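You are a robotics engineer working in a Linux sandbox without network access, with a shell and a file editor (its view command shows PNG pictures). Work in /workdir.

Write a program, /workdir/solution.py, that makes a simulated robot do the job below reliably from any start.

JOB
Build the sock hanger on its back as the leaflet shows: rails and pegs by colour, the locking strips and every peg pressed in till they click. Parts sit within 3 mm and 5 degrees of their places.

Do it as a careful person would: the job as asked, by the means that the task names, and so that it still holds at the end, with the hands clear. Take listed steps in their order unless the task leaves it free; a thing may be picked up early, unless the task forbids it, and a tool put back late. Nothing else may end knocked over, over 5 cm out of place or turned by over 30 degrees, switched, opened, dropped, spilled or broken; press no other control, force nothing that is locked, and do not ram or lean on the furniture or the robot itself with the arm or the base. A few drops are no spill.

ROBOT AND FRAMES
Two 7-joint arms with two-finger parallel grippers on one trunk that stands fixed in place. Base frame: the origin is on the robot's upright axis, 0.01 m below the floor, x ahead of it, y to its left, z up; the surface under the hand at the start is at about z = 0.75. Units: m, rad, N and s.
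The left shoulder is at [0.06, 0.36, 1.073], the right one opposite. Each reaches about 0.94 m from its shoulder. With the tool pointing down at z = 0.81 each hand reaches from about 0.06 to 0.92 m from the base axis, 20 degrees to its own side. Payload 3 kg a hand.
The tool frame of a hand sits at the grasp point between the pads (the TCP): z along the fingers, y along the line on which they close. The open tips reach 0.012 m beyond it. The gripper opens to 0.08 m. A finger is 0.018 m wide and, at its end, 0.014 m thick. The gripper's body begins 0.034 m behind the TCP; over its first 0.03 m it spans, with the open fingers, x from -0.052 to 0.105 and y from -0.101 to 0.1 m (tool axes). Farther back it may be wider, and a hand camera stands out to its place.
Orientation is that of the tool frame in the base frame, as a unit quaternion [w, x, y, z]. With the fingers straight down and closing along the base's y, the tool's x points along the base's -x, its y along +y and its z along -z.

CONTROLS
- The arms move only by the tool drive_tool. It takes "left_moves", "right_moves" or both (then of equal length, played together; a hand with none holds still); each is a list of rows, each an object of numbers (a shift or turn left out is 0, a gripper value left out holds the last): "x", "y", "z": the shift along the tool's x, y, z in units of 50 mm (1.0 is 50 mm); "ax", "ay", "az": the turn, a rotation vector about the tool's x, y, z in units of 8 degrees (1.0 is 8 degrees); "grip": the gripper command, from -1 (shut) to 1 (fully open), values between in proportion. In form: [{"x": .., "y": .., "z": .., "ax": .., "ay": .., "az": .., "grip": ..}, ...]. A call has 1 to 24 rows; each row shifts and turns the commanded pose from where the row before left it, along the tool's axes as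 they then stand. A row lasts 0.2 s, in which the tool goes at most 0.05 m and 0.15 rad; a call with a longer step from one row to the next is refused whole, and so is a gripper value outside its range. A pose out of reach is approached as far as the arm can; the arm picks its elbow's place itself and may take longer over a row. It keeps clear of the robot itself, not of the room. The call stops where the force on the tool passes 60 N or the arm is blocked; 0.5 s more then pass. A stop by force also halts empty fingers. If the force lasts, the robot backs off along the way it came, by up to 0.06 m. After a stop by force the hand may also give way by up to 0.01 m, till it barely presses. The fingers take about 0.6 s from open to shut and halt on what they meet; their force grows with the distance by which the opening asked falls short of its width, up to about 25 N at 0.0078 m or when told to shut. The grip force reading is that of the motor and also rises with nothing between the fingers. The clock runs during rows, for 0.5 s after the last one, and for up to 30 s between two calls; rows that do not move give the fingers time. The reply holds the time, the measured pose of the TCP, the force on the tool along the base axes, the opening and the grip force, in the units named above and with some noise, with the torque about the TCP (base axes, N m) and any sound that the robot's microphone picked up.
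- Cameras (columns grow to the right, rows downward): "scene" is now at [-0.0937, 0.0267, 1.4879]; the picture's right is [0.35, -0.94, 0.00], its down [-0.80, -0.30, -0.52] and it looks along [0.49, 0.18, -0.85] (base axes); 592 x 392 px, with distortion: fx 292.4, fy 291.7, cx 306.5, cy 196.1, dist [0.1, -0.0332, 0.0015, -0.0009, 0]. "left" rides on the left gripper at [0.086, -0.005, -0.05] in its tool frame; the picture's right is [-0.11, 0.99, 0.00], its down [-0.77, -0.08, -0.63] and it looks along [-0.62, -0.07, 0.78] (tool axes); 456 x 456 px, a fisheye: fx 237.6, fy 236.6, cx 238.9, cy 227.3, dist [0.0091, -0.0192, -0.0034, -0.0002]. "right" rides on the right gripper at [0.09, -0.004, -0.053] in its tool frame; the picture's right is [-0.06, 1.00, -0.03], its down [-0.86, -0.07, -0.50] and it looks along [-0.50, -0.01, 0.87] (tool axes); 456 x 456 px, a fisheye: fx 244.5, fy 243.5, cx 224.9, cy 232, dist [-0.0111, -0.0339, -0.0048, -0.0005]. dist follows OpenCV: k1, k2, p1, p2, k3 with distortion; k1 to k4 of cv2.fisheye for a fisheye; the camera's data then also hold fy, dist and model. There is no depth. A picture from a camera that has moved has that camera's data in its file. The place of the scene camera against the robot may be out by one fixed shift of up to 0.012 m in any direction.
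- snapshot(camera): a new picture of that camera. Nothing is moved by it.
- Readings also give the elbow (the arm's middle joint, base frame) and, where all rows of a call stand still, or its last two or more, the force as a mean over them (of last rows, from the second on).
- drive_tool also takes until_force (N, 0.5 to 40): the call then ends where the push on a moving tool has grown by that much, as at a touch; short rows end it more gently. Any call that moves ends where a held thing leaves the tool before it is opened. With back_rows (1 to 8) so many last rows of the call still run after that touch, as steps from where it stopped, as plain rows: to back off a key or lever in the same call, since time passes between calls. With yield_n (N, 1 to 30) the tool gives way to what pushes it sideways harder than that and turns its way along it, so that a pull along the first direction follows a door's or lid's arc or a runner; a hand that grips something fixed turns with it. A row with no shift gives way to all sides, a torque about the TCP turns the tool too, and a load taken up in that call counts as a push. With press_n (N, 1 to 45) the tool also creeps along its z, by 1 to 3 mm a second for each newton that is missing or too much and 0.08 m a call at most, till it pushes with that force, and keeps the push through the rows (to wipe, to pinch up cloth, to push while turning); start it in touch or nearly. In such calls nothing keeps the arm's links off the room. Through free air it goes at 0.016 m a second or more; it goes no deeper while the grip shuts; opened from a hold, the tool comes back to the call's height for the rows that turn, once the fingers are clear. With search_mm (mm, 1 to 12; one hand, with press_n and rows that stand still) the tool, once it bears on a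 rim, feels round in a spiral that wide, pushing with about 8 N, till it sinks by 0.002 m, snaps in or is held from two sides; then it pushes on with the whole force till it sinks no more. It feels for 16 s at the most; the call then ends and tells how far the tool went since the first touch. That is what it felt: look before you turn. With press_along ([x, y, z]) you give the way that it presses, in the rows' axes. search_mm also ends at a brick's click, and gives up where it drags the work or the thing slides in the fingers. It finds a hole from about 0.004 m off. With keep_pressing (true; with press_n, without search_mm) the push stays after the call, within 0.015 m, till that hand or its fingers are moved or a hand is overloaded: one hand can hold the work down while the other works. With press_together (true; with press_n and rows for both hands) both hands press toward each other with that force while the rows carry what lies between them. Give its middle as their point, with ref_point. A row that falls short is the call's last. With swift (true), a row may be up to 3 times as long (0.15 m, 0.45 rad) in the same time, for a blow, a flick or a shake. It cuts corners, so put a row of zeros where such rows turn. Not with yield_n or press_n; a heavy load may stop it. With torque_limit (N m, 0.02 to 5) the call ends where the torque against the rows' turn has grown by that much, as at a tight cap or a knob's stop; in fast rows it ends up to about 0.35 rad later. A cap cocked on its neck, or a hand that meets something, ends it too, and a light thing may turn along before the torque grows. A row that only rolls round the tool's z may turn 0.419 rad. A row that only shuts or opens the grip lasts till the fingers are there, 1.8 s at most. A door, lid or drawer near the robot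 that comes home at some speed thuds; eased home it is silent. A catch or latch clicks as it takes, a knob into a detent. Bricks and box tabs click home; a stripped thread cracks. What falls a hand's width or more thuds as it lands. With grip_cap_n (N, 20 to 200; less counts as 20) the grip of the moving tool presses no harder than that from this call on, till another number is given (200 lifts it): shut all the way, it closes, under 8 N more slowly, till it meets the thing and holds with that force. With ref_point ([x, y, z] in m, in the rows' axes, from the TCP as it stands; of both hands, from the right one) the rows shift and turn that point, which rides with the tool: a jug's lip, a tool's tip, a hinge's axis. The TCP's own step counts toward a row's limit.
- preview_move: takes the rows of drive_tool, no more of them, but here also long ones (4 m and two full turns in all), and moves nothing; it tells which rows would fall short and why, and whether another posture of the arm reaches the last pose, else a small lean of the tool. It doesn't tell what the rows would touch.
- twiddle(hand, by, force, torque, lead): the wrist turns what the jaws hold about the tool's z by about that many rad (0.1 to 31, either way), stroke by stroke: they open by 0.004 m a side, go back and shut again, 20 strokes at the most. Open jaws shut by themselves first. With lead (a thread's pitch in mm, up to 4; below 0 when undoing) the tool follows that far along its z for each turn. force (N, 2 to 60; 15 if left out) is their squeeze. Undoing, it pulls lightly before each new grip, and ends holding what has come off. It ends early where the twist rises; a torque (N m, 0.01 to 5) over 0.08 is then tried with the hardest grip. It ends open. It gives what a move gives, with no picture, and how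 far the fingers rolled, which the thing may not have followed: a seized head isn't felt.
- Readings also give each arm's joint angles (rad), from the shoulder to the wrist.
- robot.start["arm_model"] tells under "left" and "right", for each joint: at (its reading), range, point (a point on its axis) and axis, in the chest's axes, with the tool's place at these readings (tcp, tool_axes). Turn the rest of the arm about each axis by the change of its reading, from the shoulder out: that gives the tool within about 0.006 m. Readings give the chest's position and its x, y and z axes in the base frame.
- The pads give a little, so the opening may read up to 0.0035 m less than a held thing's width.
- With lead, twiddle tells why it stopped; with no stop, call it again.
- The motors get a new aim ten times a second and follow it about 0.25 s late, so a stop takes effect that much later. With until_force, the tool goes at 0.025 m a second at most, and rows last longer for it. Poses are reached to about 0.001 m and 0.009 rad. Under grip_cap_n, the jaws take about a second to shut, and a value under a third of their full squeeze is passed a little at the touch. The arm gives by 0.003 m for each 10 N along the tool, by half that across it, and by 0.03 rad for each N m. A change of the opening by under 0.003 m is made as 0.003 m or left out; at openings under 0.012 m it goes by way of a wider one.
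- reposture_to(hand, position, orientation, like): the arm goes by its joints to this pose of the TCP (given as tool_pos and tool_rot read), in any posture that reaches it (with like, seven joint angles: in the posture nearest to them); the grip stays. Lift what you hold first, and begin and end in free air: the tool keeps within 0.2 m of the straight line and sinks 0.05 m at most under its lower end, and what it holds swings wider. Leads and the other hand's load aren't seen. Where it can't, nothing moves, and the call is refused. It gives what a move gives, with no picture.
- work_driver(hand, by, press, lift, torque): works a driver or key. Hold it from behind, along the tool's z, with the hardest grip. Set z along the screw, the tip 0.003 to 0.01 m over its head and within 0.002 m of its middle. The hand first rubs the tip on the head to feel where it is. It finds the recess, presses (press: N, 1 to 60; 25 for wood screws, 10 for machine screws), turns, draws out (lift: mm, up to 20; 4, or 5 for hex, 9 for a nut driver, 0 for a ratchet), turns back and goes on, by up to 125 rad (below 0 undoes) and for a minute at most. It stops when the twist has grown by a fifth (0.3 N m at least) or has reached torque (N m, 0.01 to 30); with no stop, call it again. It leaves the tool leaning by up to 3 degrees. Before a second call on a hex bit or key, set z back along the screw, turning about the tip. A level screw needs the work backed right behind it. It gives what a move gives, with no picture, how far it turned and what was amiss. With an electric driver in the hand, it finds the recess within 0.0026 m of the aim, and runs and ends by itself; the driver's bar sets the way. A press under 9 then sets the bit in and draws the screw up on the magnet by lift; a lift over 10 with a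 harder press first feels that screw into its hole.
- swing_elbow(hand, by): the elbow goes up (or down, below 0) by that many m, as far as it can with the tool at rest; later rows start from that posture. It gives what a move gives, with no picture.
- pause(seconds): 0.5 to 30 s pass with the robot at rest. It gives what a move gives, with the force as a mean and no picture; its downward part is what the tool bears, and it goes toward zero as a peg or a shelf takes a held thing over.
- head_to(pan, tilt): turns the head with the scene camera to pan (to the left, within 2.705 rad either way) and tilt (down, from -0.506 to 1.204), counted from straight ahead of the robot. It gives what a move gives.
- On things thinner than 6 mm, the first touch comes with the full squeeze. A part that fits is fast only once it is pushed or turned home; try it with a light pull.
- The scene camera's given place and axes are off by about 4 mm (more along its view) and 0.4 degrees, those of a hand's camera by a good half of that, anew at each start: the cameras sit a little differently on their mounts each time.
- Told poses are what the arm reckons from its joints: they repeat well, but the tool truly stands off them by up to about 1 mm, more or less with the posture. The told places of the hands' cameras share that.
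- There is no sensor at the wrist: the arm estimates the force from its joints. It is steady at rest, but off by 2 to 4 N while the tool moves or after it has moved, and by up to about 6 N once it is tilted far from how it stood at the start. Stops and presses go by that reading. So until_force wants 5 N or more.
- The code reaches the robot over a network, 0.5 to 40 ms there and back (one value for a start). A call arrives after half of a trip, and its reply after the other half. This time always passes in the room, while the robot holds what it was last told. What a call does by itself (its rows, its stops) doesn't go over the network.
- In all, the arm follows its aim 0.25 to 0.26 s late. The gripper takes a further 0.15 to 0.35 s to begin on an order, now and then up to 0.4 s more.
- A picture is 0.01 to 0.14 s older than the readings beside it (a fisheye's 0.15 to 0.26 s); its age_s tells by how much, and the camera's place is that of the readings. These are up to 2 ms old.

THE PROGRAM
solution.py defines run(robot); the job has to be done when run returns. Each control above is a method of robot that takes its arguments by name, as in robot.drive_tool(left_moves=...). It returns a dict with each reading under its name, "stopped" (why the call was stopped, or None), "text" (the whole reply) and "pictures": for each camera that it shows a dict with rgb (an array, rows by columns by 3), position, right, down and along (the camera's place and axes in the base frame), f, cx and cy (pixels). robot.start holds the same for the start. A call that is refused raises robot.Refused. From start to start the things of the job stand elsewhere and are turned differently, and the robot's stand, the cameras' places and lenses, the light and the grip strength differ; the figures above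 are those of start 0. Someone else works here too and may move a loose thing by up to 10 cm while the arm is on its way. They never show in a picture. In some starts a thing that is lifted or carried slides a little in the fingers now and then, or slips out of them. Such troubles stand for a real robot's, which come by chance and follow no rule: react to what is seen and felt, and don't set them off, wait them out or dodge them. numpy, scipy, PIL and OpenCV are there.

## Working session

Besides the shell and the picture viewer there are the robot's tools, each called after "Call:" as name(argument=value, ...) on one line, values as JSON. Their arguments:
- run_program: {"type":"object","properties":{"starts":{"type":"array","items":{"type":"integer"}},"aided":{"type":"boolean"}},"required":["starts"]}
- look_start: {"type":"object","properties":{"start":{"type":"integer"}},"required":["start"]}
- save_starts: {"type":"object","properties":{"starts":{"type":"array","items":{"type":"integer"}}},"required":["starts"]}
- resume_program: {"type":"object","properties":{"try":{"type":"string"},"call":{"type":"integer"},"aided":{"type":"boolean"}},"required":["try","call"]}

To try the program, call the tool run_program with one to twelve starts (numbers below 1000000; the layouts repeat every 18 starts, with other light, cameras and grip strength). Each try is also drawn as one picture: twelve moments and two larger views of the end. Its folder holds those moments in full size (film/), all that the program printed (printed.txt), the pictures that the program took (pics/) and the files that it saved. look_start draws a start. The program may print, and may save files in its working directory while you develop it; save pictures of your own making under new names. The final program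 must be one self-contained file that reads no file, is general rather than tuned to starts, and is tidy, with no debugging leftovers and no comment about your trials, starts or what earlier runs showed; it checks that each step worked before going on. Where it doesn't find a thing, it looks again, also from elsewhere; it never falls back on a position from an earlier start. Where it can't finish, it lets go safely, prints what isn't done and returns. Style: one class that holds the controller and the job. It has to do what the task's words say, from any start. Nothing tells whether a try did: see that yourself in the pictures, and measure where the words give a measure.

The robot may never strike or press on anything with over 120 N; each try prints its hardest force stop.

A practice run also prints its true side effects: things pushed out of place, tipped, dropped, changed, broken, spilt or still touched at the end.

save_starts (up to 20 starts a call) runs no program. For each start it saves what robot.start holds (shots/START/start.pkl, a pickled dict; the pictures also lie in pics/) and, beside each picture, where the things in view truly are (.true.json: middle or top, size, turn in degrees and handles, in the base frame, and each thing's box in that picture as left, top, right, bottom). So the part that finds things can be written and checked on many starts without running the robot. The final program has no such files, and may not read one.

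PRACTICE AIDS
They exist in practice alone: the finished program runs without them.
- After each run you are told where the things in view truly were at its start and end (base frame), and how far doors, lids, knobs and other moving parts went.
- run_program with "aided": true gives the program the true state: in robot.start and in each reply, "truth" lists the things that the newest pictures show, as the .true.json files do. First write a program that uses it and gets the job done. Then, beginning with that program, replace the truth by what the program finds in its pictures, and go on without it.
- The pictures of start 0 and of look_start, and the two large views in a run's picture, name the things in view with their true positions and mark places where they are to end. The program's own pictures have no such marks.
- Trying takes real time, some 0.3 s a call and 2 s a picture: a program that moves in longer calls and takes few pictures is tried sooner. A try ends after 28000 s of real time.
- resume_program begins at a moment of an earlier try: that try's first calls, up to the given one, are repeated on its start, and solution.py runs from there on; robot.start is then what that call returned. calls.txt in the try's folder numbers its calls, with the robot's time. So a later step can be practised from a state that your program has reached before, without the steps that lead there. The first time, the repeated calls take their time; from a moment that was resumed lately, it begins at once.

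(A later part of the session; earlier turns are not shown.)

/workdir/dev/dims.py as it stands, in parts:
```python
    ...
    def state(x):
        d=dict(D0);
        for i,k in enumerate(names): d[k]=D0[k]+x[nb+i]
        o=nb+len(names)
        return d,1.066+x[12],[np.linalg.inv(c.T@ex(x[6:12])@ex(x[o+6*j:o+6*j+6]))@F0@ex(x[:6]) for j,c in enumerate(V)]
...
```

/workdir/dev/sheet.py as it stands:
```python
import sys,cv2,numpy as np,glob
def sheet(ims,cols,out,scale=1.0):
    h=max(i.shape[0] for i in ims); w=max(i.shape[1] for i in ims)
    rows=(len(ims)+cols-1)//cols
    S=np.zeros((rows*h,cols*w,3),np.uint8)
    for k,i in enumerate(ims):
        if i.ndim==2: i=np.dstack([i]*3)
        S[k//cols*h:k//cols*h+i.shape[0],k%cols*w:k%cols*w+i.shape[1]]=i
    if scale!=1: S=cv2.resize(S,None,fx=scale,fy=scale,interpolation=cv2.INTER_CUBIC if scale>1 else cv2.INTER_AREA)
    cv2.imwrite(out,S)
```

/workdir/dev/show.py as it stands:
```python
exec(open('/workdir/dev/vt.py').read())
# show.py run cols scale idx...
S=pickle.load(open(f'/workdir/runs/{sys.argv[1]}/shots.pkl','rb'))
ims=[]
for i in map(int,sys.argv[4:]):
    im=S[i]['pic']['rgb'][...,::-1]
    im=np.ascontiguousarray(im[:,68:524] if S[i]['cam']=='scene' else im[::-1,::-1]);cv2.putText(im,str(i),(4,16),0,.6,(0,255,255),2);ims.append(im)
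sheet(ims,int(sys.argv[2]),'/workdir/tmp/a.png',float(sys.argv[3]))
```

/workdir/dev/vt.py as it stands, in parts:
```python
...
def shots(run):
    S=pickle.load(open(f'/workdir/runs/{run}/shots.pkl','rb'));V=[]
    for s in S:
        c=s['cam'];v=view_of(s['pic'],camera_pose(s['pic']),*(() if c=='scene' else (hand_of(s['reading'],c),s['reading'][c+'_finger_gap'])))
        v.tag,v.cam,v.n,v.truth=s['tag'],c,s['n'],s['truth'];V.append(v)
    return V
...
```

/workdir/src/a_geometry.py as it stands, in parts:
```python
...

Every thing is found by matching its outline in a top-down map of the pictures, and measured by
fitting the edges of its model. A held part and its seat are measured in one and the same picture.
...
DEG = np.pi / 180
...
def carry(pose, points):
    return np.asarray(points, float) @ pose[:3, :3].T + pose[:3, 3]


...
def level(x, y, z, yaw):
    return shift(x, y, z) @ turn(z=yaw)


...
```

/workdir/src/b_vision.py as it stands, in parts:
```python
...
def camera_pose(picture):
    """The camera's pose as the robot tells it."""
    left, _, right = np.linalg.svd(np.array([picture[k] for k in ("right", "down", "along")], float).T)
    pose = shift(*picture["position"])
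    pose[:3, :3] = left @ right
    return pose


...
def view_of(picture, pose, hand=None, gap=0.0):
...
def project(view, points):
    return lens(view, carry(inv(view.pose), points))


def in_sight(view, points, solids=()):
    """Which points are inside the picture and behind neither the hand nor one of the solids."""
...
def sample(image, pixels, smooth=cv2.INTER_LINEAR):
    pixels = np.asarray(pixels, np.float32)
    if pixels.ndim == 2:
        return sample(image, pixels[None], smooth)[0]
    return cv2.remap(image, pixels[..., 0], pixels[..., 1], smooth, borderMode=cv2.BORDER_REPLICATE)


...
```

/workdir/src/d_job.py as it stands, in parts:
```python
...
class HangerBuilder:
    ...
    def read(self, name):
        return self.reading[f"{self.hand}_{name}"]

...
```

View /workdir/runs/015_start31/film.png

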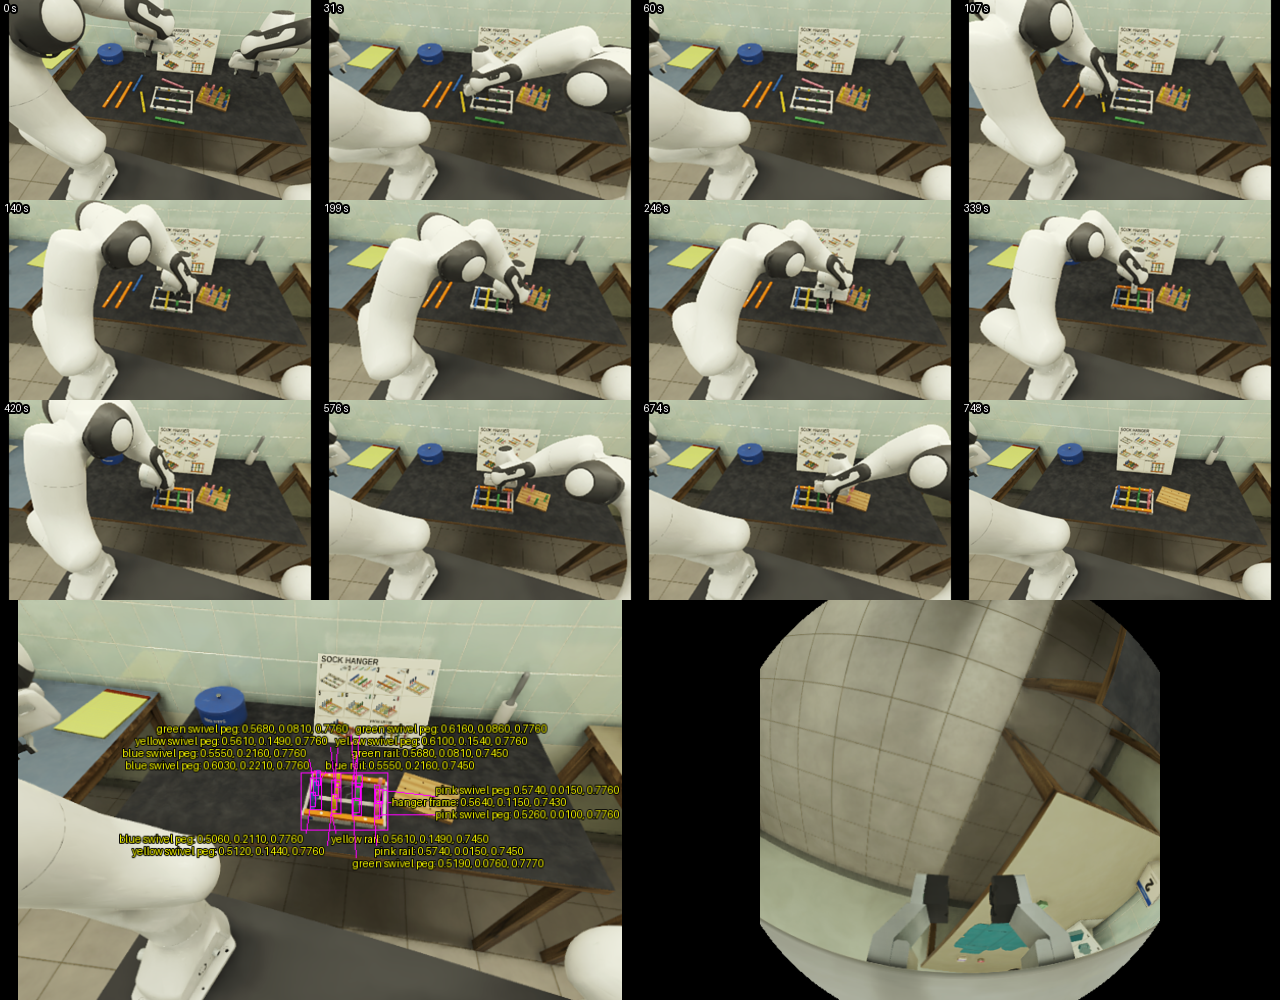

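```bash
cd /workdir; cat > dev/tr.sh <<'E'
#!/bin/sh
# tr.sh run pattern count [skip]
grep -A$((${3:-30}+${4:-0})) -m1 -- "$2" /workdir/runs/$1/trace.txt | tail -n +$((${4:-0}+1)) | sed "s/ t [0-9.]* / /; s/{'until_force': \([0-9]*\)}/uf\1/; s/STOP stopped in row 1 (.* hand): FORCE/STOP/; s/  */ /g; s/drive //" | cut -c1-190
E
sh dev/tr.sh 015_start31 "== pink rail" 52; echo; sh dev/tr.sh 015_start33 "search orange strip 1" 30
```

```text
== pink rail
-- take pink rail left 2.89 [ 30. -0. 17.15 0. 0. 180. ] gap 33.0 to white frame 0 -0.108
98 l 20 [0.7266, 0.1817, 0.798] yaw -105.7 lean -0.0 0.2 F [1.8, -1.8, 1.1] gap 0.0328 0.0 
99 snapshot left #32 take pink rail
 fit pink rail 1 v 1 at [718.1 153.6 731.3] 74.1 d [ 0.53 0.2 0.82 -0. 0.05 -0.08] sup 0.84 share 0.93 n 158
100 l 2 [0.726, 0.1826, 0.7868] yaw -106.1 lean -0.0 -0.3 F [1.4, -0.3, -0.7] gap 0.0328 0.2 
101 l 1 uf12 [0.7265, 0.1825, 0.7482] yaw -106.0 lean -0.0 0.2 F [-0.3, -1.1, -0.7] gap 0.0328 0.1 
102 l 1 [0.7265, 0.1824, 0.7483] yaw -106.0 lean -0.0 0.2 F [-0.3, -1.1, -0.6] gap 0.014 65.0 
103 l 3 [0.7264, 0.1821, 0.764] yaw -106.0 lean -0.0 0.2 F [2.1, -0.8, 0.2] gap 0.014 65.0 
104 l 20 [0.5478, 0.0163, 0.802] yaw 5.7 lean 0.1 -0.3 F [2.2, 0.3, 1.1] gap 0.014 65.0 
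105 snapshot left #33 line pink rail
 fit pink rail 1 v 1 at [577.9 19.4 784.6] -174.2 d [-0.15 -0.19 -0.69 0.03 0.15 -0.02] sup 0.78 share 0.91 n 134
 fit white frame 4 v 1 at [566.5 118.8 730.3] 6.1 d [-0.49 -0.29 0.22 0.36 0.13 0.17] sup 0.81 share 0.84 n 466
106 l 6 [0.5473, 0.0144, 0.7779] yaw 6.2 lean 0.4 0.3 F [1.2, -2.0, 0.3] gap 0.014 64.5 
107 snapshot left #34 line pink rail
 fit pink rail 1 v 1 at [576.2 17.3 761.2] -173.7 d [ 1.03 0.35 1.06 -0.06 -0.07 0.02] sup 0.77 share 0.82 n 135
 fit white frame 4 v 1 at [566.6 118.7 730.3] 6.2 d [ 0.14 -0.2 0.09 -0.03 -0. 0.03] sup 0.73 share 0.75 n 376
108 l 2 [0.5487, 0.0149, 0.7714] yaw 6.2 lean 0.3 -0.0 F [1.9, -0.2, -0.1] gap 0.014 64.5 
 hold changed [ 0.87 0.16 0.36 -0.03 0.08 0. ] over [ 0.13 -0.16 17.44 0.11 -0.16 0.1 ]
109 l 1 uf7 [0.549, 0.015, 0.7605] yaw 6.2 lean -0.1 -0.2 F [1.2, -0.7, 1.7] gap 0.014 64.7 STOP 
110 l 2 [0.5487, 0.0149, 0.7601] yaw 6.3 lean 0.2 -0.4 F [0.9, -0.7, 6.5] gap 0.014 64.9 
111 l 2 [0.5488, 0.0149, 0.76] yaw 6.1 lean 0.2 0.2 F [-0.4, 0.4, 10.6] gap 0.014 64.8 
112 l 2 [0.5488, 0.0149, 0.76] yaw 6.0 lean 0.2 0.2 F [0.7, 1.2, 14.1] gap 0.014 65.8 
113 l 2 [0.5483, 0.0148, 0.7601] yaw 6.0 lean 0.3 0.6 F [0.6, -1.0, 1.1] gap 0.014 64.9 
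 pushed pink rail 6.1 False
114 l 3 [0.5476, 0.0153, 0.7746] yaw 6.0 lean 0.3 0.6 F [2.2, -1.0, -2.4] gap 0.014 64.4 
115 l 6 [0.5489, 0.0147, 0.7777] yaw 6.0 lean 0.6 -0.3 F [0.3, -1.5, 1.6] gap 0.014 64.8 
116 snapshot left #35 line pink rail
 fit pink rail 1 v 1 at [578.7 18. 763.8] -173.8 d [-0.82 -0.34 2.48 -0. 4.39 0.25] sup 0.75 share 0.82 n 131
 fit white frame 4 v 1 at [566.5 118.5 730.1] 6.3 d [-0.2 -0.15 -0.26 -0.06 0.02 0.17] sup 0.73 share 0.75 n 376
117 l 2 [0.5497, 0.0153, 0.7708] yaw 6.4 lean -0.1 4.5 F [1.4, -2.5, -2.2] gap 0.014 65.1 
 hold changed [-0.82 -0.34 2.48 -0. 4.39 0.25] over [-0.62 0.52 17.21 -0.28 -0.06 0.39]
118 l 1 uf7 [0.5494, 0.0151, 0.7684] yaw 6.3 lean -0.1 4.6 F [1.1, -1.7, -2.7] gap 0.014 65.3 STOP 
119 l 2 [0.5492, 0.0147, 0.7666] yaw 5.9 lean -0.1 4.3 F [-0.4, -1.6, 2.2] gap 0.014 64.6 
120 l 2 [0.549, 0.0143, 0.7658] yaw 6.1 lean 0.3 3.7 F [0.4, -1.2, 4.2] gap 0.014 65.3 
121 l 2 [0.5489, 0.0147, 0.763] yaw 6.0 lean 0.2 4.6 F [2.1, -1.4, 6.0] gap 0.014 65.3 
122 l 2 [0.549, 0.0143, 0.7602] yaw 6.1 lean 0.2 4.7 F [1.7, -1.5, 7.0] gap 0.014 64.8 
123 l 2 [0.5491, 0.0146, 0.7596] yaw 6.1 lean 0.2 4.7 F [0.2, -1.6, 9.1] gap 0.014 64.7 
124 l 2 [0.5492, 0.0146, 0.7596] yaw 6.1 lean 0.1 4.8 F [0.2, -0.6, 14.3] gap 0.014 65.5 
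125 l 2 [0.5489, 0.0146, 0.7595] yaw 6.0 lean 0.1 4.9 F [1.7, -1.8, 2.7] gap 0.014 65.0 
 pushed pink rail 5.9 False
126 l 3 [0.5489, 0.0149, 0.7755] yaw 6.0 lean 0.1 4.4 F [3.5, -1.1, 0.1] gap 0.014 64.8 
127 l 6 [0.549, 0.0143, 0.777] yaw 6.1 lean 0.4 4.5 F [0.9, -2.5, -0.3] gap 0.014 65.6 
128 snapshot left #36 line pink rail
 fit pink rail 1 v 1 at [578.2 17.6 763.1] -173.8 d [-0.62 -0.04 2.42 -0.01 4.25 -0.21] sup 0.72 share 0.88 n 128
 fit white frame 4 v 1 at [566.7 118.4 730.2] 6.4 d [ 0.23 -0.13 0.12 0.05 -0.03 0.03] sup 0.74 share 0.77 n 376
129 l 2 [0.5502, 0.0141, 0.77] yaw 6.4 lean 0.2 8.8 F [2.9, -0.9, 1.3] gap 0.014 64.7 
 hold changed [-0.62 -0.04 2.42 -0.01 4.25 -0.21] over [-2.2 -0.42 16.54 -0.05 0.09 0.17]
130 l 1 uf7 [0.5502, 0.0146, 0.7599] yaw 6.3 lean 0.1 8.0 F [0.7, -2.2, 2.7] gap 0.0136 64.7 STOP 
131 l 2 [0.55, 0.0146, 0.7595] yaw 6.3 lean 0.1 8.5 F [3.1, -2.3, 7.8] gap 0.0136 65.1 
132 l 2 [0.5501, 0.0144, 0.7595] yaw 6.3 lean 0.1 8.6 F [1.2, -1.0, 13.6] gap 0.0136 64.9 
133 l 2 [0.5502, 0.0143, 0.7594] yaw 6.3 lean 0.3 9.0 F [2.1, 0.1, 16.3] gap 0.0136 64.9 
134 l 2 [0.5497, 0.0141, 0.7601] yaw 6.3 lean 0.2 9.4 F [3.3, -1.8, 4.2] gap 0.0136 64.9 

-- search orange strip 1
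 fit orange strip 1 v 8 at [ 348. -332. 738.1] -42.5 d [ 0. -0. 0. 0. 0. 0.] sup 0.00 share 0.00 n 0
45 l 24 [0.4096, -0.1139, 0.8996] yaw -46.5 lean -0.0 -0.3 F [-1.9, -0.2, 1.7] gap 0.0801 0.0 
46 l 10 [0.3494, -0.3402, 0.8901] yaw -67.3 lean -0.0 -0.0 F [-0.2, 0.2, 1.1] gap 0.0801 0.0 
47 snapshot left #21 
 fit orange strip 1 v 1 at [ 342.3 -320.2 737.9] -43.0 d [-12.2 4.87 -0.2 -0. 0.01 -0.46] sup 0.00 share 0.08 n 110
 fit orange strip 1 v 8 at [390. -59. 738.1] -82.5 d [ 0. 0. 0. 0. 0. -0.] sup 0.00 share 0.00 n 9
48 l 12 [0.397, -0.0668, 0.888] yaw -52.0 lean -0.1 -0.4 F [-0.6, -1.7, 0.8] gap 0.0801 0.1 
49 snapshot left #22 
 fit orange strip 1 v 1 at [390.2 -56.4 738. ] -83.1 d [-2.52 0.54 -0.13 -0. 0.01 -0.58] sup 0.08 share 0.36 n 133
50 l 15 [0.6098, 0.262, 0.9583] yaw -10.0 lean 0.6 0.2 F [-0.2, 0.8, 2.5] gap 0.0801 0.1 
51 snapshot left #23 
52 snapshot scene #24 
 fit orange strip 1 v 1 at [ 348. -332. 738.1] -42.5 d [ 0. -0. 0. 0. 0. 0.] sup 0.00 share 0.00 n 0
53 l 22 [0.3501, -0.3416, 0.8933] yaw -67.7 lean -0.2 -0.3 F [1.0, -1.3, 0.4] gap 0.0801 0.0 
54 snapshot left #25 
 fit orange strip 1 v 1 at [ 348. -332. 738.1] -42.5 d [ 0. -0. 0. 0. 0. 0.] sup 0.00 share 0.00 n 110
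 fit orange strip 1 v 1 at [378. 40. 738.1] -82.5 d [ 0. 0. 0. 0. 0. -0.] sup 0.00 share 0.00 n 0
55 l 15 [0.3839, 0.0325, 0.8868] yaw -45.0 lean 0.0 -0.1 F [-0.5, 2.1, 3.0] gap 0.0801 0.1 
56 snapshot left #26 
 fit orange strip 1 v 1 at [377.2 41.3 738.5] -83.1 d [-1.37 -0.62 0.44 -0. -0.02 -0.59] sup 0.06 share 0.32 n 150
57 l 19 [0.6076, 0.5179, 0.9579] yaw 16.3 lean 0.1 0.2 F [0.2, 1.3, 2.0] gap 0.0801 0.0 
58 snapshot left #27 
59 snapshot scene #28 
 fit orange strip 1 v 1 at [ 348. -332. 738.1] -42.5 d [ 0. -0. 0. 0. 0. 0.] sup 0.00 share 0.00 n 0
60 l 24 [0.3497, -0.3401, 0.8928] yaw -67.3 lean -0.0 0.3 F [-1.7, -1.1, 2.5] gap 0.0801 0.1 
61 l 4 [0.3488, -0.3409, 0.8901] yaw -67.5 lean -0.2 0.0 F [0.3, 0.9, 2.4] gap 0.0801 0.0 
62 snapshot left #29 
 fit orange strip 1 v 1 at [ 349.1 -321.6 737.9] -47.2 d [-6.2 8.38 -0.15 -0. 0.01 -4.7 ] sup 0.00 share 0.07 n 110
 fit orange strip 1 v 1 at [378. 40. 738.1] -82.5 d [ 0. 0. 0. 0. 0. -0.] sup 0.00 share 0.00 n 0
63 l 15 [0.3858, 0.0336, 0.8881] yaw -45.0 lean 0.1 -0.2 F [0.1, -1.9, 1.1] gap 0.0801 0.1 
```

```bash
cd /workdir && cat > tmp/e1.py <<'E'
exec(open('/workdir/dev/vt.py').read())
V=shots('015_start31')
print(str(V[34].truth)[:1500])
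st=pickle.load(open('runs/015_start31/state.pkl','rb'));print(st['scale'],st['table'])
E
python3 tmp/e1.py; python3 dev/show.py 015_start31 3 1.0 32 33 34; cp tmp/a.png tmp/b.png;  python3 dev/show.py 015_start33 3 1.0 12 19 20
```

```text
[{'name': 'hanger frame', 'centre': [0.567, 0.119, 0.743], 'size': [0.263, 0.188, 0.027], 'yaw': -84.0, 'tilt': 0, 'foot_top_z': [0.73, 0.757]}, {'name': 'blue rail', 'centre': [0.557, 0.22, 0.745], 'size': [0.015, 0.175, 0.013], 'yaw': 96.0, 'tilt': 0, 'foot_top_z': [0.738, 0.751]}, {'name': 'yellow rail', 'centre': [0.564, 0.153, 0.745], 'size': [0.015, 0.175, 0.013], 'yaw': 96.0, 'tilt': 0, 'foot_top_z': [0.738, 0.751]}, {'name': 'green rail', 'centre': [0.57, 0.085, 0.745], 'size': [0.015, 0.175, 0.013], 'yaw': 96.0, 'tilt': 0, 'foot_top_z': [0.738, 0.751]}, {'name': 'pink rail', 'centre': [0.578, 0.018, 0.767], 'size': [0.015, 0.175, 0.013], 'yaw': -84.0, 'tilt': 0, 'foot_top_z': [0.76, 0.773]}, {'name': 'blue swivel peg', 'centre': [0.653, -0.112, 0.771], 'size': [0.013, 0.02, 0.067], 'yaw': 102.0, 'tilt': 0, 'foot_top_z': [0.737, 0.804]}, {'name': 'blue swivel peg', 'centre': [0.644, -0.158, 0.771], 'size': [0.013, 0.02, 0.067], 'yaw': -97.0, 'tilt': 0, 'foot_top_z': [0.737, 0.804]}, {'name': 'blue swivel peg', 'centre': [0.584, -0.194, 0.771], 'size': [0.013, 0.02, 0.067], 'yaw': 130.0, 'tilt': 0, 'foot_top_z': [0.737, 0.804]}, {'name': 'yellow swivel peg', 'centre': [0.694, -0.168, 0.771], 'size': [0.013, 0.02, 0.067], 'yaw': 25.0, 'tilt': 0, 'foot_top_z': [0.737, 0.804]}, {'name': 'yellow swivel peg', 'centre': [0.661, -0.066, 0.771], 'size': [0.013, 0.02, 0.067], 'yaw': -92.0, 'tilt': 0, 'foot_top_z': [0.737, 0.804]}, {'name': 'yellow swivel peg', 'centre': [0.611,
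0.937196826220312 0.7308668054573493
```

View /workdir/tmp/b.png

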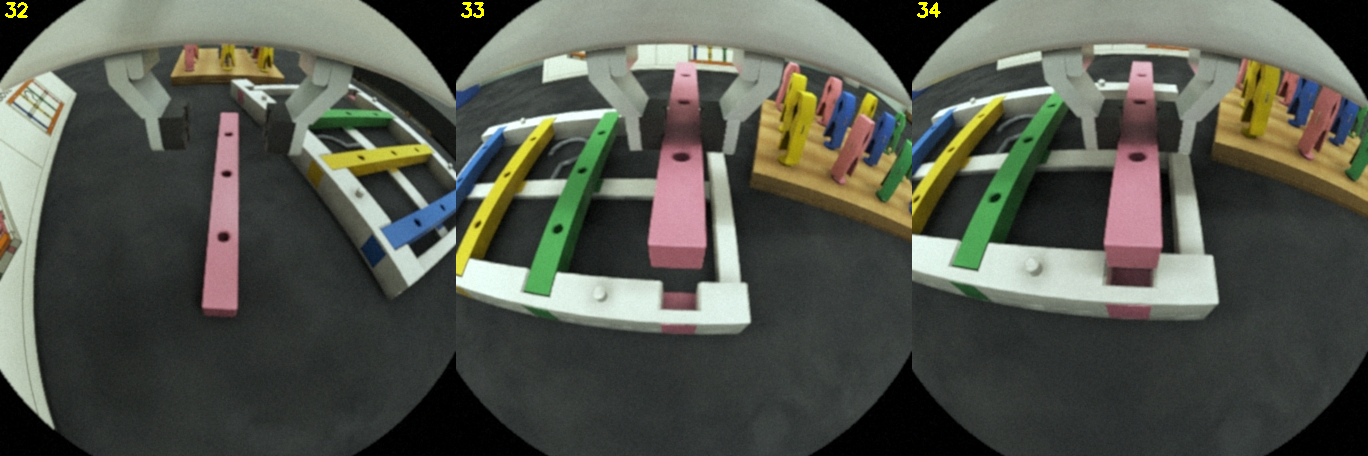

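View /workdir/tmp/a.png

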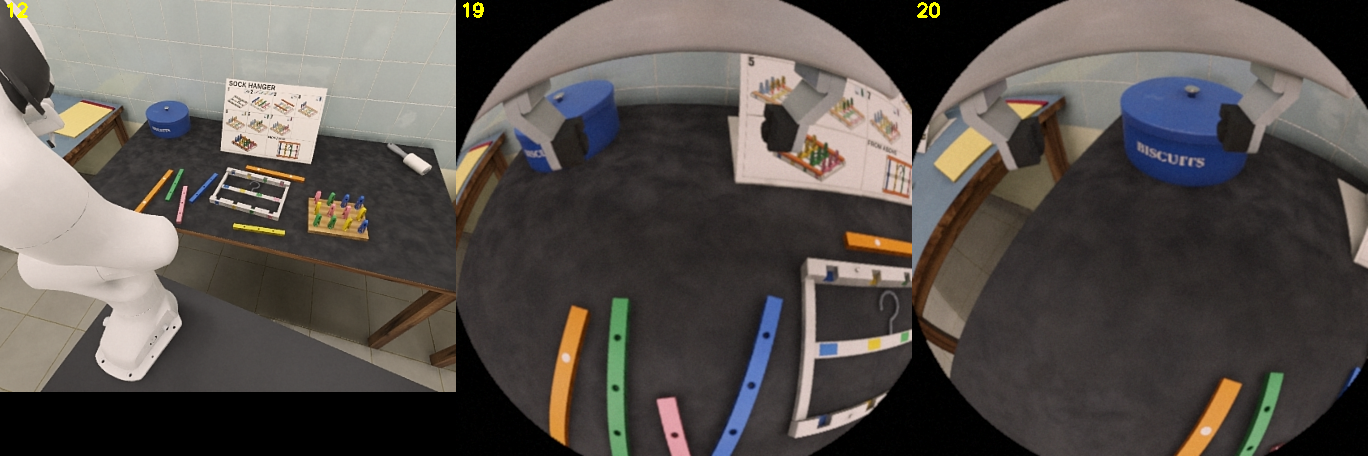

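```bash
cd /workdir && grep -n "== orange" runs/015_start34/trace.txt; grep -B7 -A12 -m1 "search white frame" runs/015_start34/trace.txt | sed 's/  */ /g' | cut -c1-150; sh dev/tr.sh 015_start34 "== blue peg" 12; grep "fit wood" runs/015_start34/trace.txt | head -3| sed 's/  */ /g'; grep "fit white frame" runs/015_start34/trace.txt | head -24 | awk '{printf "%s/%s ", $(NF-4), $(NF-2)}'
```

```text
236:== orange strip 1
264:== orange strip 2
150 snapshot left #44 line orange strip 2
 fit orange strip 1 v 1 at [577.2 176.3 813.9] -80.4 d [-0.16 -0.73 0.75 0.14 -0.17 0.08] sup 0.84 share 0.96 n 77
 fit white frame 6 v 1 at [484.8 161.7 747.9] 9.1 d [-0.56 0.43 0.37 -0.1 0.51 -0.21] sup 0.43 share 0.67 n 417
151 drive l 6 t 243.7 [0.5714, 0.2166, 0.8032] yaw -81.4 lean 0.1 -0.2 F [0.4, 0.3, 0.0] gap 0.0202 37.3 
152 snapshot left #45 line orange strip 2
 fit orange strip 1 v 1 at [577.8 176.4 788.7] -81.0 d [ 0.34 0.31 -0.44 0.07 0.04 -0.05] sup 1.00 share 1.00 n 74
 fit white frame 6 v 1 at [486.3 161.5 747.5] 9.4 d [ 1.44 -0.37 -0.42 0.12 -0.26 0.26] sup 0.39 share 0.67 n 355
-- search white frame
153 drive l 13 t 247.6 [0.4944, 0.1567, 0.9673] yaw -25.0 lean 0.3 0.1 F [0.2, 0.8, 0.9] gap 0.02 37.3 
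154 snapshot left #46 line orange strip 2
155 snapshot scene #47 line orange strip 2
 fit white frame 6 v 1 at [484.4 161.3 748.3] 9.4 d [ 1.18 -1.89 -0.03 0.04 -0.07 1.85] sup 0.79 share 0.82 n 613
156 drive l 13 t 251.7 [0.5696, 0.2161, 0.8281] yaw -81.3 lean -0.5 -0.4 F [0.1, 0.3, 0.0] gap 0.02 37.1 
157 snapshot left #48 line orange strip 2
 fit orange strip 1 v 1 at [575.5 176.2 811.4] -81.3 d [-0.43 -0.25 -2.44 0.09 2.88 -0.36] sup 0.81 share 0.96 n 78
 fit white frame 6 v 1 at [485.1 161.4 748.1] 9.1 d [ 0.71 -0.01 -0.16 -0.13 0.22 -0.27] sup 0.53 share 0.68 n 417
158 drive l 6 t 253.6 [0.5713, 0.2167, 0.8028] yaw -81.0 lean -0.4 -3.1 F [-0.4, 1.6, -0.1] gap 0.02 36.7 
159 snapshot left #49 line orange strip 2
 fit orange strip 1 v 1 at [577.7 176.3 787.6] -80.9 d [-0.2 0.06 -0.32 0.11 0.17 -0.03] sup 0.97 share 0.99 n 78
 fit white frame 6 v 1 at [485.9 161.6 747.6] 9.3 d [ 0.85 0.09 -0.54 0.04 -0.41 0.24] sup 0.28 share 0.62 n 386
== blue peg 4
-- take blue peg 4 left 0.14 [ 0. 0. 54.63 0. 0. 0. ] gap 30.5 to blue rail 0.052000000000000005 0
264 l 20 [0.5733, -0.0638, 0.859] yaw 23.5 lean 0.2 -0.0 F [0.0, -0.7, 0.2] gap 0.029 0.0 
265 snapshot left #102 take blue peg 4
 fit wood block 8 v 1 at [ 521.2 -145.6 749.8] -67.9 d [-0.75 -0.56 1.32 0.4 -0.08 0.16] sup 0.15 share 0.34 n 613
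-- search wood block
 fit wood block 8 v 1 at [ 549.3 -157. 749.3] 22.4 d [-4.85 3.12 0.98 0.17 0.02 -0.13] sup 0.24 share 0.30 n 705
266 l 15 [0.5618, -0.1657, 0.8994] yaw -46.2 lean 0.0 -0.0 F [-1.0, 0.8, -0.6] gap 0.0801 0.0 
267 snapshot left #103 take blue peg 4
 fit wood block 8 v 1 at [ 548.9 -157. 749.6] 22.1 d [-5.25 3.27 1.28 0.06 0.08 -0.4 ] sup 0.26 share 0.34 n 789
 fit wood block 8 v 1 at [528.8 143.2 748.1] 9.0 d [-5.77 -4.04 -0.23 -0. 0.02 1.53] sup 0.03 share 0.15 n 250
268 l 13 [0.5443, 0.1439, 0.898] yaw -24.5 lean 0.1 0.0 F [0.2, 0.1, -0.2] gap 0.0801 0.1 
269 snapshot left #104 take blue peg 4
 fit wood block 1 v 6 at [ 559.3 -129.8 749.6] -68.1 d [ 4.41 9.48 1.12 -0.09 0.05 6.86] sup 0.28 share 0.53 n 179
 fit wood block 1 v 1 at [ 559.6 -130.6 748.4] -68.0 d [ 5.26 9.6 -0.1 -0.01 0. 6.95] sup 0.24 share 0.36 n 160
 fit wood block 1 v 6 at [801. 733. 748.5] -37.5 d [-0. 0. 0. 0. 0. 0.] sup 0.00 share 0.00 n 272
0.94/0.97 0.94/0.98 0.93/0.96 0.98/0.99 0.89/0.94 0.80/0.88 0.71/0.81 0.81/0.88 0.79/0.85 0.71/0.78 0.80/0.85 0.84/0.87 0.69/0.77 0.81/0.86 0.75/0.82 0.72/0.76 0.71/0.78 0.80/0.83 0.76/0.79 0.43/0.67 0.39/0.67 0.79/0.82 0.53/0.68 0.28/0.62 
```

Call:
save_starts(starts=[100,101,102,103,104,105,106,107,108,109,110,111,112,113,114,115,116,117,118,119])

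```text
shots/100: start.pkl, pics/000_scene.true.json, pics/000_right.true.json, pics/000_left.true.json
shots/101: start.pkl, pics/000_scene.true.json, pics/000_right.true.json, pics/000_left.true.json
shots/102: start.pkl, pics/000_scene.true.json, pics/000_right.true.json, pics/000_left.true.json
shots/103: start.pkl, pics/000_scene.true.json, pics/000_right.true.json, pics/000_left.true.json
shots/104: start.pkl, pics/000_scene.true.json, pics/000_right.true.json, pics/000_left.true.json
shots/105: start.pkl, pics/000_scene.true.json, pics/000_right.true.json, pics/000_left.true.json
shots/106: start.pkl, pics/000_scene.true.json, pics/000_right.true.json, pics/000_left.true.json
shots/107: start.pkl, pics/000_scene.true.json, pics/000_right.true.json, pics/000_left.true.json
shots/108: start.pkl, pics/000_scene.true.json, pics/000_right.true.json, pics/000_left.true.json
shots/109: start.pkl, pics/000_scene.true.json, pics/000_right.true.json, pics/000_left.true.json
shots/110: start.pkl, pics/000_scene.true.json, pics/000_right.true.json, pics/000_left.true.json
shots/111: start.pkl, pics/000_scene.true.json, pics/000_right.true.json, pics/000_left.true.json
shots/112: start.pkl, pics/000_scene.true.json, pics/000_right.true.json, pics/000_left.true.json
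shots/113: start.pkl, pics/000_scene.true.json, pics/000_right.true.json, pics/000_left.true.json
shots/114: start.pkl, pics/000_scene.true.json, pics/000_right.true.json, pics/000_left.true.json
shots/115: start.pkl, pics/000_scene.true.json, pics/000_right.true.json, pics/000_left.true.json
shots/116: start.pkl, pics/000_scene.true.json, pics/000_right.true.json, pics/000_left.true.json
shots/117: start.pkl, pics/000_scene.true.json, pics/000_right.true.json, pics/000_left.true.json
shots/118: start.pkl, pics/000_scene.true.json, pics/000_right.true.json, pics/000_left.true.json
shots/119: start.pkl, pics/000_scene.true.json, pics/000_right.true.json, pics/000_left.true.json
```

Call:
save_starts(starts=[120,121,122,123,124,125,126,127,128,129,130,131,132,133,134,135,136,137,33,34])

```text
shots/120: start.pkl, pics/000_scene.true.json, pics/000_right.true.json, pics/000_left.true.json
shots/121: start.pkl, pics/000_scene.true.json, pics/000_right.true.json, pics/000_left.true.json
shots/122: start.pkl, pics/000_scene.true.json, pics/000_right.true.json, pics/000_left.true.json
shots/123: start.pkl, pics/000_scene.true.json, pics/000_right.true.json, pics/000_left.true.json
shots/124: start.pkl, pics/000_scene.true.json, pics/000_right.true.json, pics/000_left.true.json
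shots/125: start.pkl, pics/000_scene.true.json, pics/000_right.true.json, pics/000_left.true.json
shots/126: start.pkl, pics/000_scene.true.json, pics/000_right.true.json, pics/000_left.true.json
shots/127: start.pkl, pics/000_scene.true.json, pics/000_right.true.json, pics/000_left.true.json
shots/128: start.pkl, pics/000_scene.true.json, pics/000_right.true.json, pics/000_left.true.json
shots/129: start.pkl, pics/000_scene.true.json, pics/000_right.true.json, pics/000_left.true.json
shots/130: start.pkl, pics/000_scene.true.json, pics/000_right.true.json, pics/000_left.true.json
shots/131: start.pkl, pics/000_scene.true.json, pics/000_right.true.json, pics/000_left.true.json
shots/132: start.pkl, pics/000_scene.true.json, pics/000_right.true.json, pics/000_left.true.json
shots/133: start.pkl, pics/000_scene.true.json, pics/000_right.true.json, pics/000_left.true.json
shots/134: start.pkl, pics/000_scene.true.json, pics/000_right.true.json, pics/000_left.true.json
shots/135: start.pkl, pics/000_scene.true.json, pics/000_right.true.json, pics/000_left.true.json
shots/136: start.pkl, pics/000_scene.true.json, pics/000_right.true.json, pics/000_left.true.json
shots/137: start.pkl, pics/000_scene.true.json, pics/000_right.true.json, pics/000_left.true.json
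shots/33: start.pkl, pics/000_scene.true.json, pics/000_right.true.json, pics/000_left.true.json
shots/34: start.pkl, pics/000_scene.true.json, pics/000_right.true.json, pics/000_left.true.json
```

```bash
cd /workdir && cat > tmp/e2.py <<'E'
exec(open('/workdir/dev/vt.py').read())
import os
# hue statistics from the start pictures
rows=[]
for d in sorted(os.listdir('shots'),key=int):
    st=pickle.load(open(f'shots/{d}/start.pkl','rb'))
    out=[]
    for cam in ('scene','left','right'):
        pic=st['pictures'][cam];v=view_of(pic,camera_pose(pic))
        T=json.load(open(f'shots/{d}/pics/000_scene.true.json'))
        T=T if isinstance(T,list) else T.get('things',T)
        fr=[t for t in T if t['name']=='hanger frame']
        if not fr: continue
        f=fr[0];z=f['foot_top_z'][0]+.011
        X,Y=np.meshgrid(np.arange(-.2,.2,.002)+f['centre'][0],np.arange(-.5,.6,.002)+f['centre'][1],indexing='ij')
        P=np.c_[X.ravel(),Y.ravel(),np.full(X.size,z)]
        if cam=='scene':
            u=project(v,P).reshape(*X.shape,2)
            im=sample(v.rgb,u)[::-1,::-1,::-1].clip(0,255).astype(np.uint8).copy();cv2.putText(im,d,(4,20),0,.7,(0,255,255),2);rows.append(im)
sheet(rows[18:],4,'tmp/a.png',.62)
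E
python3 tmp/e2.py; python3 dev/show.py 015_start34 3 1.0 9 102 45; cp tmp/a.png tmp/b.png; python3 tmp/e2.py
```

```text
(no output)
```

View /workdir/tmp/a.png

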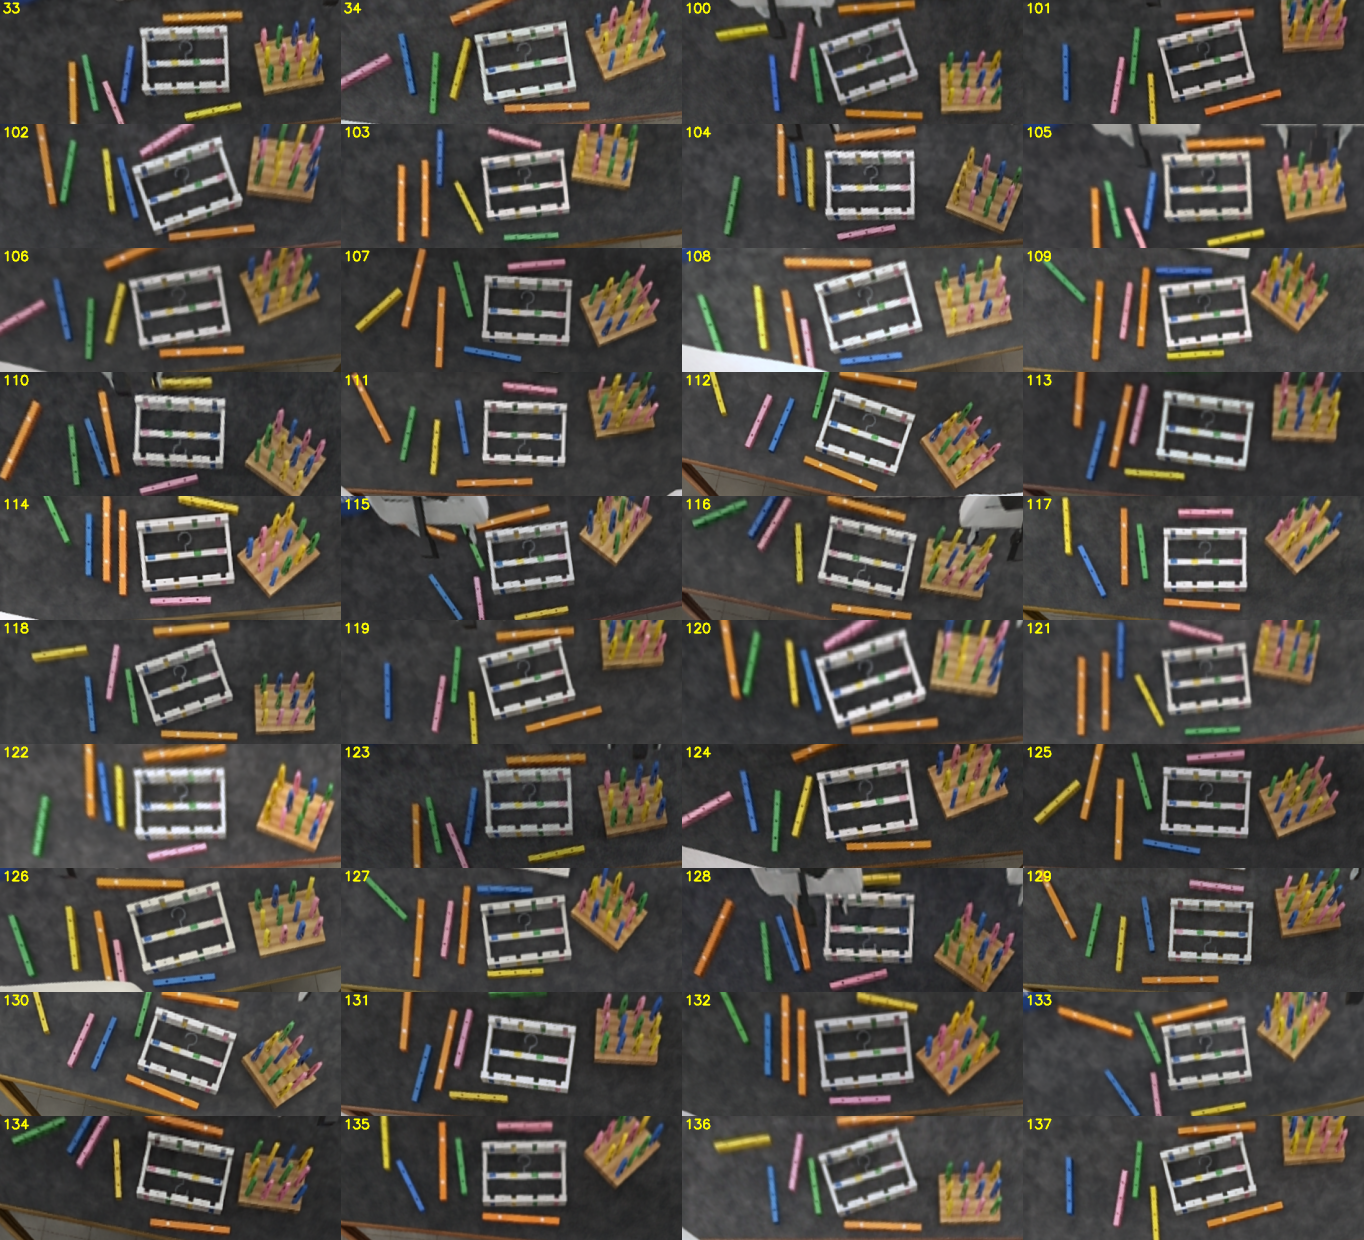

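View /workdir/tmp/b.png

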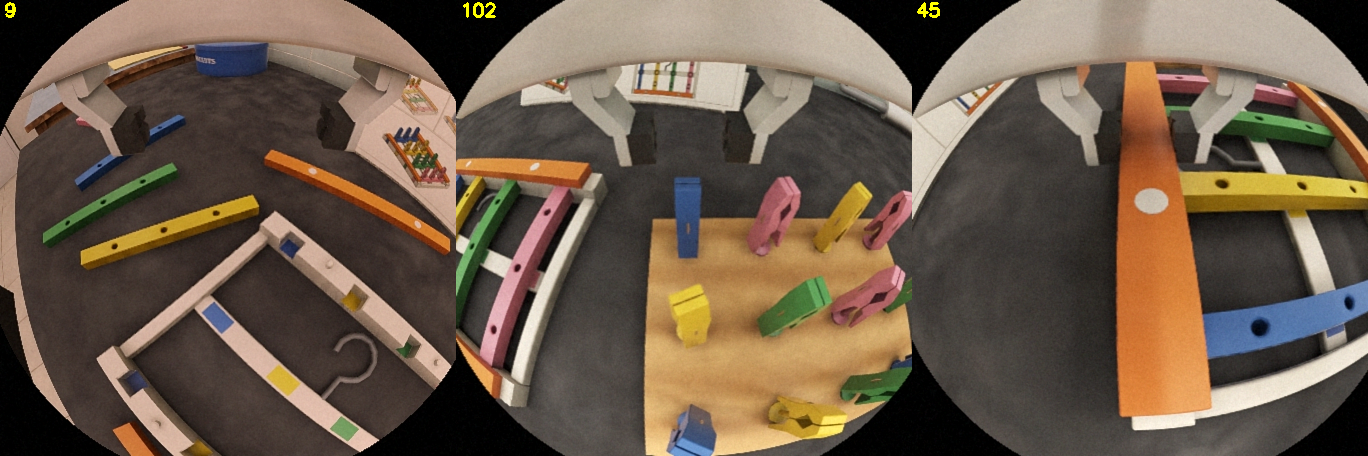

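```bash
cd /workdir && cat > tmp/e2.py <<'E'
exec(open('/workdir/dev/vt.py').read())
import os,collections
R=collections.defaultdict(list)
for d in sorted(os.listdir('shots'),key=int):
    st=pickle.load(open(f'shots/{d}/start.pkl','rb'))
    T=json.load(open(f'shots/{d}/pics/000_scene.true.json'))
    T=T if isinstance(T,list) else T.get('things',T)
    fr=[t for t in T if t['name']=='hanger frame']
    if not fr: continue
    f=fr[0];z=f['foot_top_z'][0]
    for cam in ('scene','left','right'):
        pic=st['pictures'][cam];v=view_of(pic,camera_pose(pic))
        def stat(name,P,sel=None):
            P=P[in_sight(v,P)]
            if len(P)<10: return
            h=sample(v.hsv,project(v,P)[:30000],cv2.INTER_NEAREST)
            if sel: h=h[sel(h)]
            if len(h)>(60 if name in('orange','wood') else 10):
                if name=='pink': h[:,0]=(h[:,0]-180)%360+180
                R[name].append((*np.median(h,0),int(d)))
        for t in T:
            if t['name'].endswith('rail'):
                stat(t['name'].split()[0],carry(level(*t['centre'][:2],t['foot_top_z'][1]-.004,(t['yaw']+90)*DEG),[(x,y,0) for x in np.linspace(-.07,.07,20) for y in (-.002,.002)]),lambda h:h[:,1]*h[:,2]>.13)
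        X,Y=np.meshgrid(np.arange(-.12,.18,.004)+f['centre'][0],np.arange(-.1,.5,.004)+f['centre'][1],indexing='ij')
        stat('orange',np.c_[X.ravel(),Y.ravel(),np.full(X.size,z+.01)],lambda h:(h[:,0]<41)&(h[:,0]>5)&(h[:,1]*h[:,2]>.33))
        pg=np.array([t['centre'] for t in T if 'peg' in t['name']])
        if len(pg)>8:
            c=pg.mean(0);X,Y=np.meshgrid(np.arange(-.07,.07,.003)+c[0],np.arange(-.07,.07,.003)+c[1])
            stat('wood',np.c_[X.ravel(),Y.ravel(),np.full(X.size,z+.016)],lambda h:(h[:,0]<50)&(h[:,0]>10)&(h[:,1]>.2))
for k,v in R.items():
    v=np.array(v);o=np.argsort(v[:,0]);print(k,len(v),'hue',np.percentile(v[:,0],[0,3,25,50,75,97,100]).round(),'sat',np.percentile(v[:,1],[0,3,50,97,100]),'val',np.percentile(v[:,2],[0,3,50,97,100]),v[o[[0,1,-2,-1]],3])
print([r for r in np.array(R['orange']).round(2).tolist() if r[3]==33])
E
python3 tmp/e2.py; sh dev/tr.sh 015_start34 "search wood block" 16 | cut -c1-120; grep "fit orange" runs/015_start33/trace.txt | sed 's/  */ /g' | cut -c1-60 | sort | uniq | head -20
```

```text
blue 122 hue [208. 210. 213. 215. 217. 220. 222.] sat [0.44 0.47 0.58 0.68 0.72] val [0.28 0.31 0.66 0.85 0.97] [118. 126. 109. 100.]
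yellow 133 hue [45. 46. 49. 52. 53. 58. 62.] sat [0.49 0.53 0.66 0.79 0.87] val [0.29 0.36 0.77 0.96 1.03] [114. 126.   7. 108.]
green 116 hue [117. 118. 122. 125. 128. 134. 136.] sat [0.31 0.34 0.43 0.51 0.57] val [0.31 0.35 0.58 0.76 0.87] [134. 125. 100.  33.]
pink 133 hue [307. 326. 334. 340. 344. 349. 352.] sat [0.14 0.19 0.27 0.4  0.45] val [0.37 0.43 0.77 0.96 1.03] [ 12.  12. 109. 105.]
orange 148 hue [24. 26. 30. 31. 33. 36. 39.] sat [0.6  0.61 0.69 0.81 0.84] val [0.59 0.64 0.76 0.93 0.99] [101.   0.  12.  12.]
wood 170 hue [25. 30. 32. 34. 36. 39. 41.] sat [0.38 0.42 0.49 0.58 0.61] val [0.43 0.5  0.61 0.78 0.88] [124. 124.  34.  12.]
[[35.81, 0.66, 0.74, 33.0], [36.6, 0.77, 0.76, 33.0], [33.2, 0.66, 0.78, 33.0]]
-- search wood block
 fit wood block 1 v 6 at [ 559.3 -129.8 749.6] -68.1 d [ 4.41 9.48 1.12 -0.09 0.05 6.86] sup 0.28 share 0.53 n 179
18 r 13 [0.5568, -0.1242, 0.8996] yaw 25.1 lean -0.0 -0.6 F [-0.6, -1.7, -1.3] gap 0.0801 0.1 
19 snapshot right #8 
 fit wood block 1 v 1 at [ 559.6 -130.6 748.4] -68.0 d [ 5.26 9.6 -0.1 -0.01 0. 6.95] sup 0.24 share 0.36 n 160
 fit wood block 1 v 6 at [801. 733. 748.5] -37.5 d [-0. 0. 0. 0. 0. 0.] sup 0.00 share 0.00 n 272
20 r 24 [0.5092, 0.3049, 0.8965] yaw 56.2 lean -0.2 0.3 F [1.2, -1.4, -0.2] gap 0.0801 0.0 
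21 r 4 [0.5094, 0.305, 0.8965] yaw 56.2 lean 0.4 0.2 F [-0.1, -1.3, 0.2] gap 0.0801 0.1 
22 snapshot right #9 
 fit wood block 1 v 1 at [801. 733. 748.5] -37.5 d [-0. 0. 0. 0. 0. 0.] sup 0.00 share 0.00 n 130
23 r 9 [0.4898, 0.169, 0.9694] yaw 50.4 lean 0.0 0.1 F [-0.9, -1.4, -0.7] gap 0.0801 0.0 
24 snapshot right #10 
25 snapshot scene #11 
 fit wood block 1 v 1 at [ 522. -146.1 748.4] -68.1 d [ 7.04 -22.43 -0.03 0.02 -0. -0.59] sup 0.87 share 0.98 n 43
26 r 13 [0.5255, -0.1361, 0.9205] yaw 80.1 lean -0.4 10.2 F [-0.6, -0.8, 1.9] gap 0.0801 0.1 
27 snapshot right #12 
28 r 14 [0.5309, -0.1419, 0.9178] yaw 24.8 lean 0.1 -0.2 F [-1.3, -0.4, -0.1] gap 0.0801 0.0 
 fit orange strip 1 v 1 at [ 342.3 -320.2 737.9] -43.0 d [-1
 fit orange strip 1 v 1 at [ 347.6 -331.8 738. ] -40.0 d [-0
 fit orange strip 1 v 1 at [ 348. -332. 738.1] -42.5 d [ 0. 
 fit orange strip 1 v 1 at [ 349.1 -321.6 737.9] -47.2 d [-6
 fit orange strip 1 v 1 at [ 355.2 -322.6 738. ] -50.4 d [-1
 fit orange strip 1 v 1 at [377.2 41.3 738.5] -83.1 d [-1.37
 fit orange strip 1 v 1 at [378. 39.2 738.3] -83.1 d [ 0.76 
 fit orange strip 1 v 1 at [378. 40. 738.1] -82.5 d [ 0. 0. 
 fit orange strip 1 v 1 at [390.2 -56.4 738. ] -83.1 d [-2.5
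 fit orange strip 1 v 1 at [724.4 208.8 737.7] -87.3 d [-0.9
 fit orange strip 1 v 1 at [724.5 208.5 737.8] -87.3 d [-0.7
 fit orange strip 1 v 1 at [729. 208. 738.1] -87.5 d [ 0. -0
 fit orange strip 1 v 1 at [743.6 208.7 738.3] -87.4 d [-0.0
 fit orange strip 1 v 8 at [ 348. -332. 738.1] -42.5 d [ 0. 
 fit orange strip 1 v 8 at [390. -59. 738.1] -82.5 d [ 0. 0.
```

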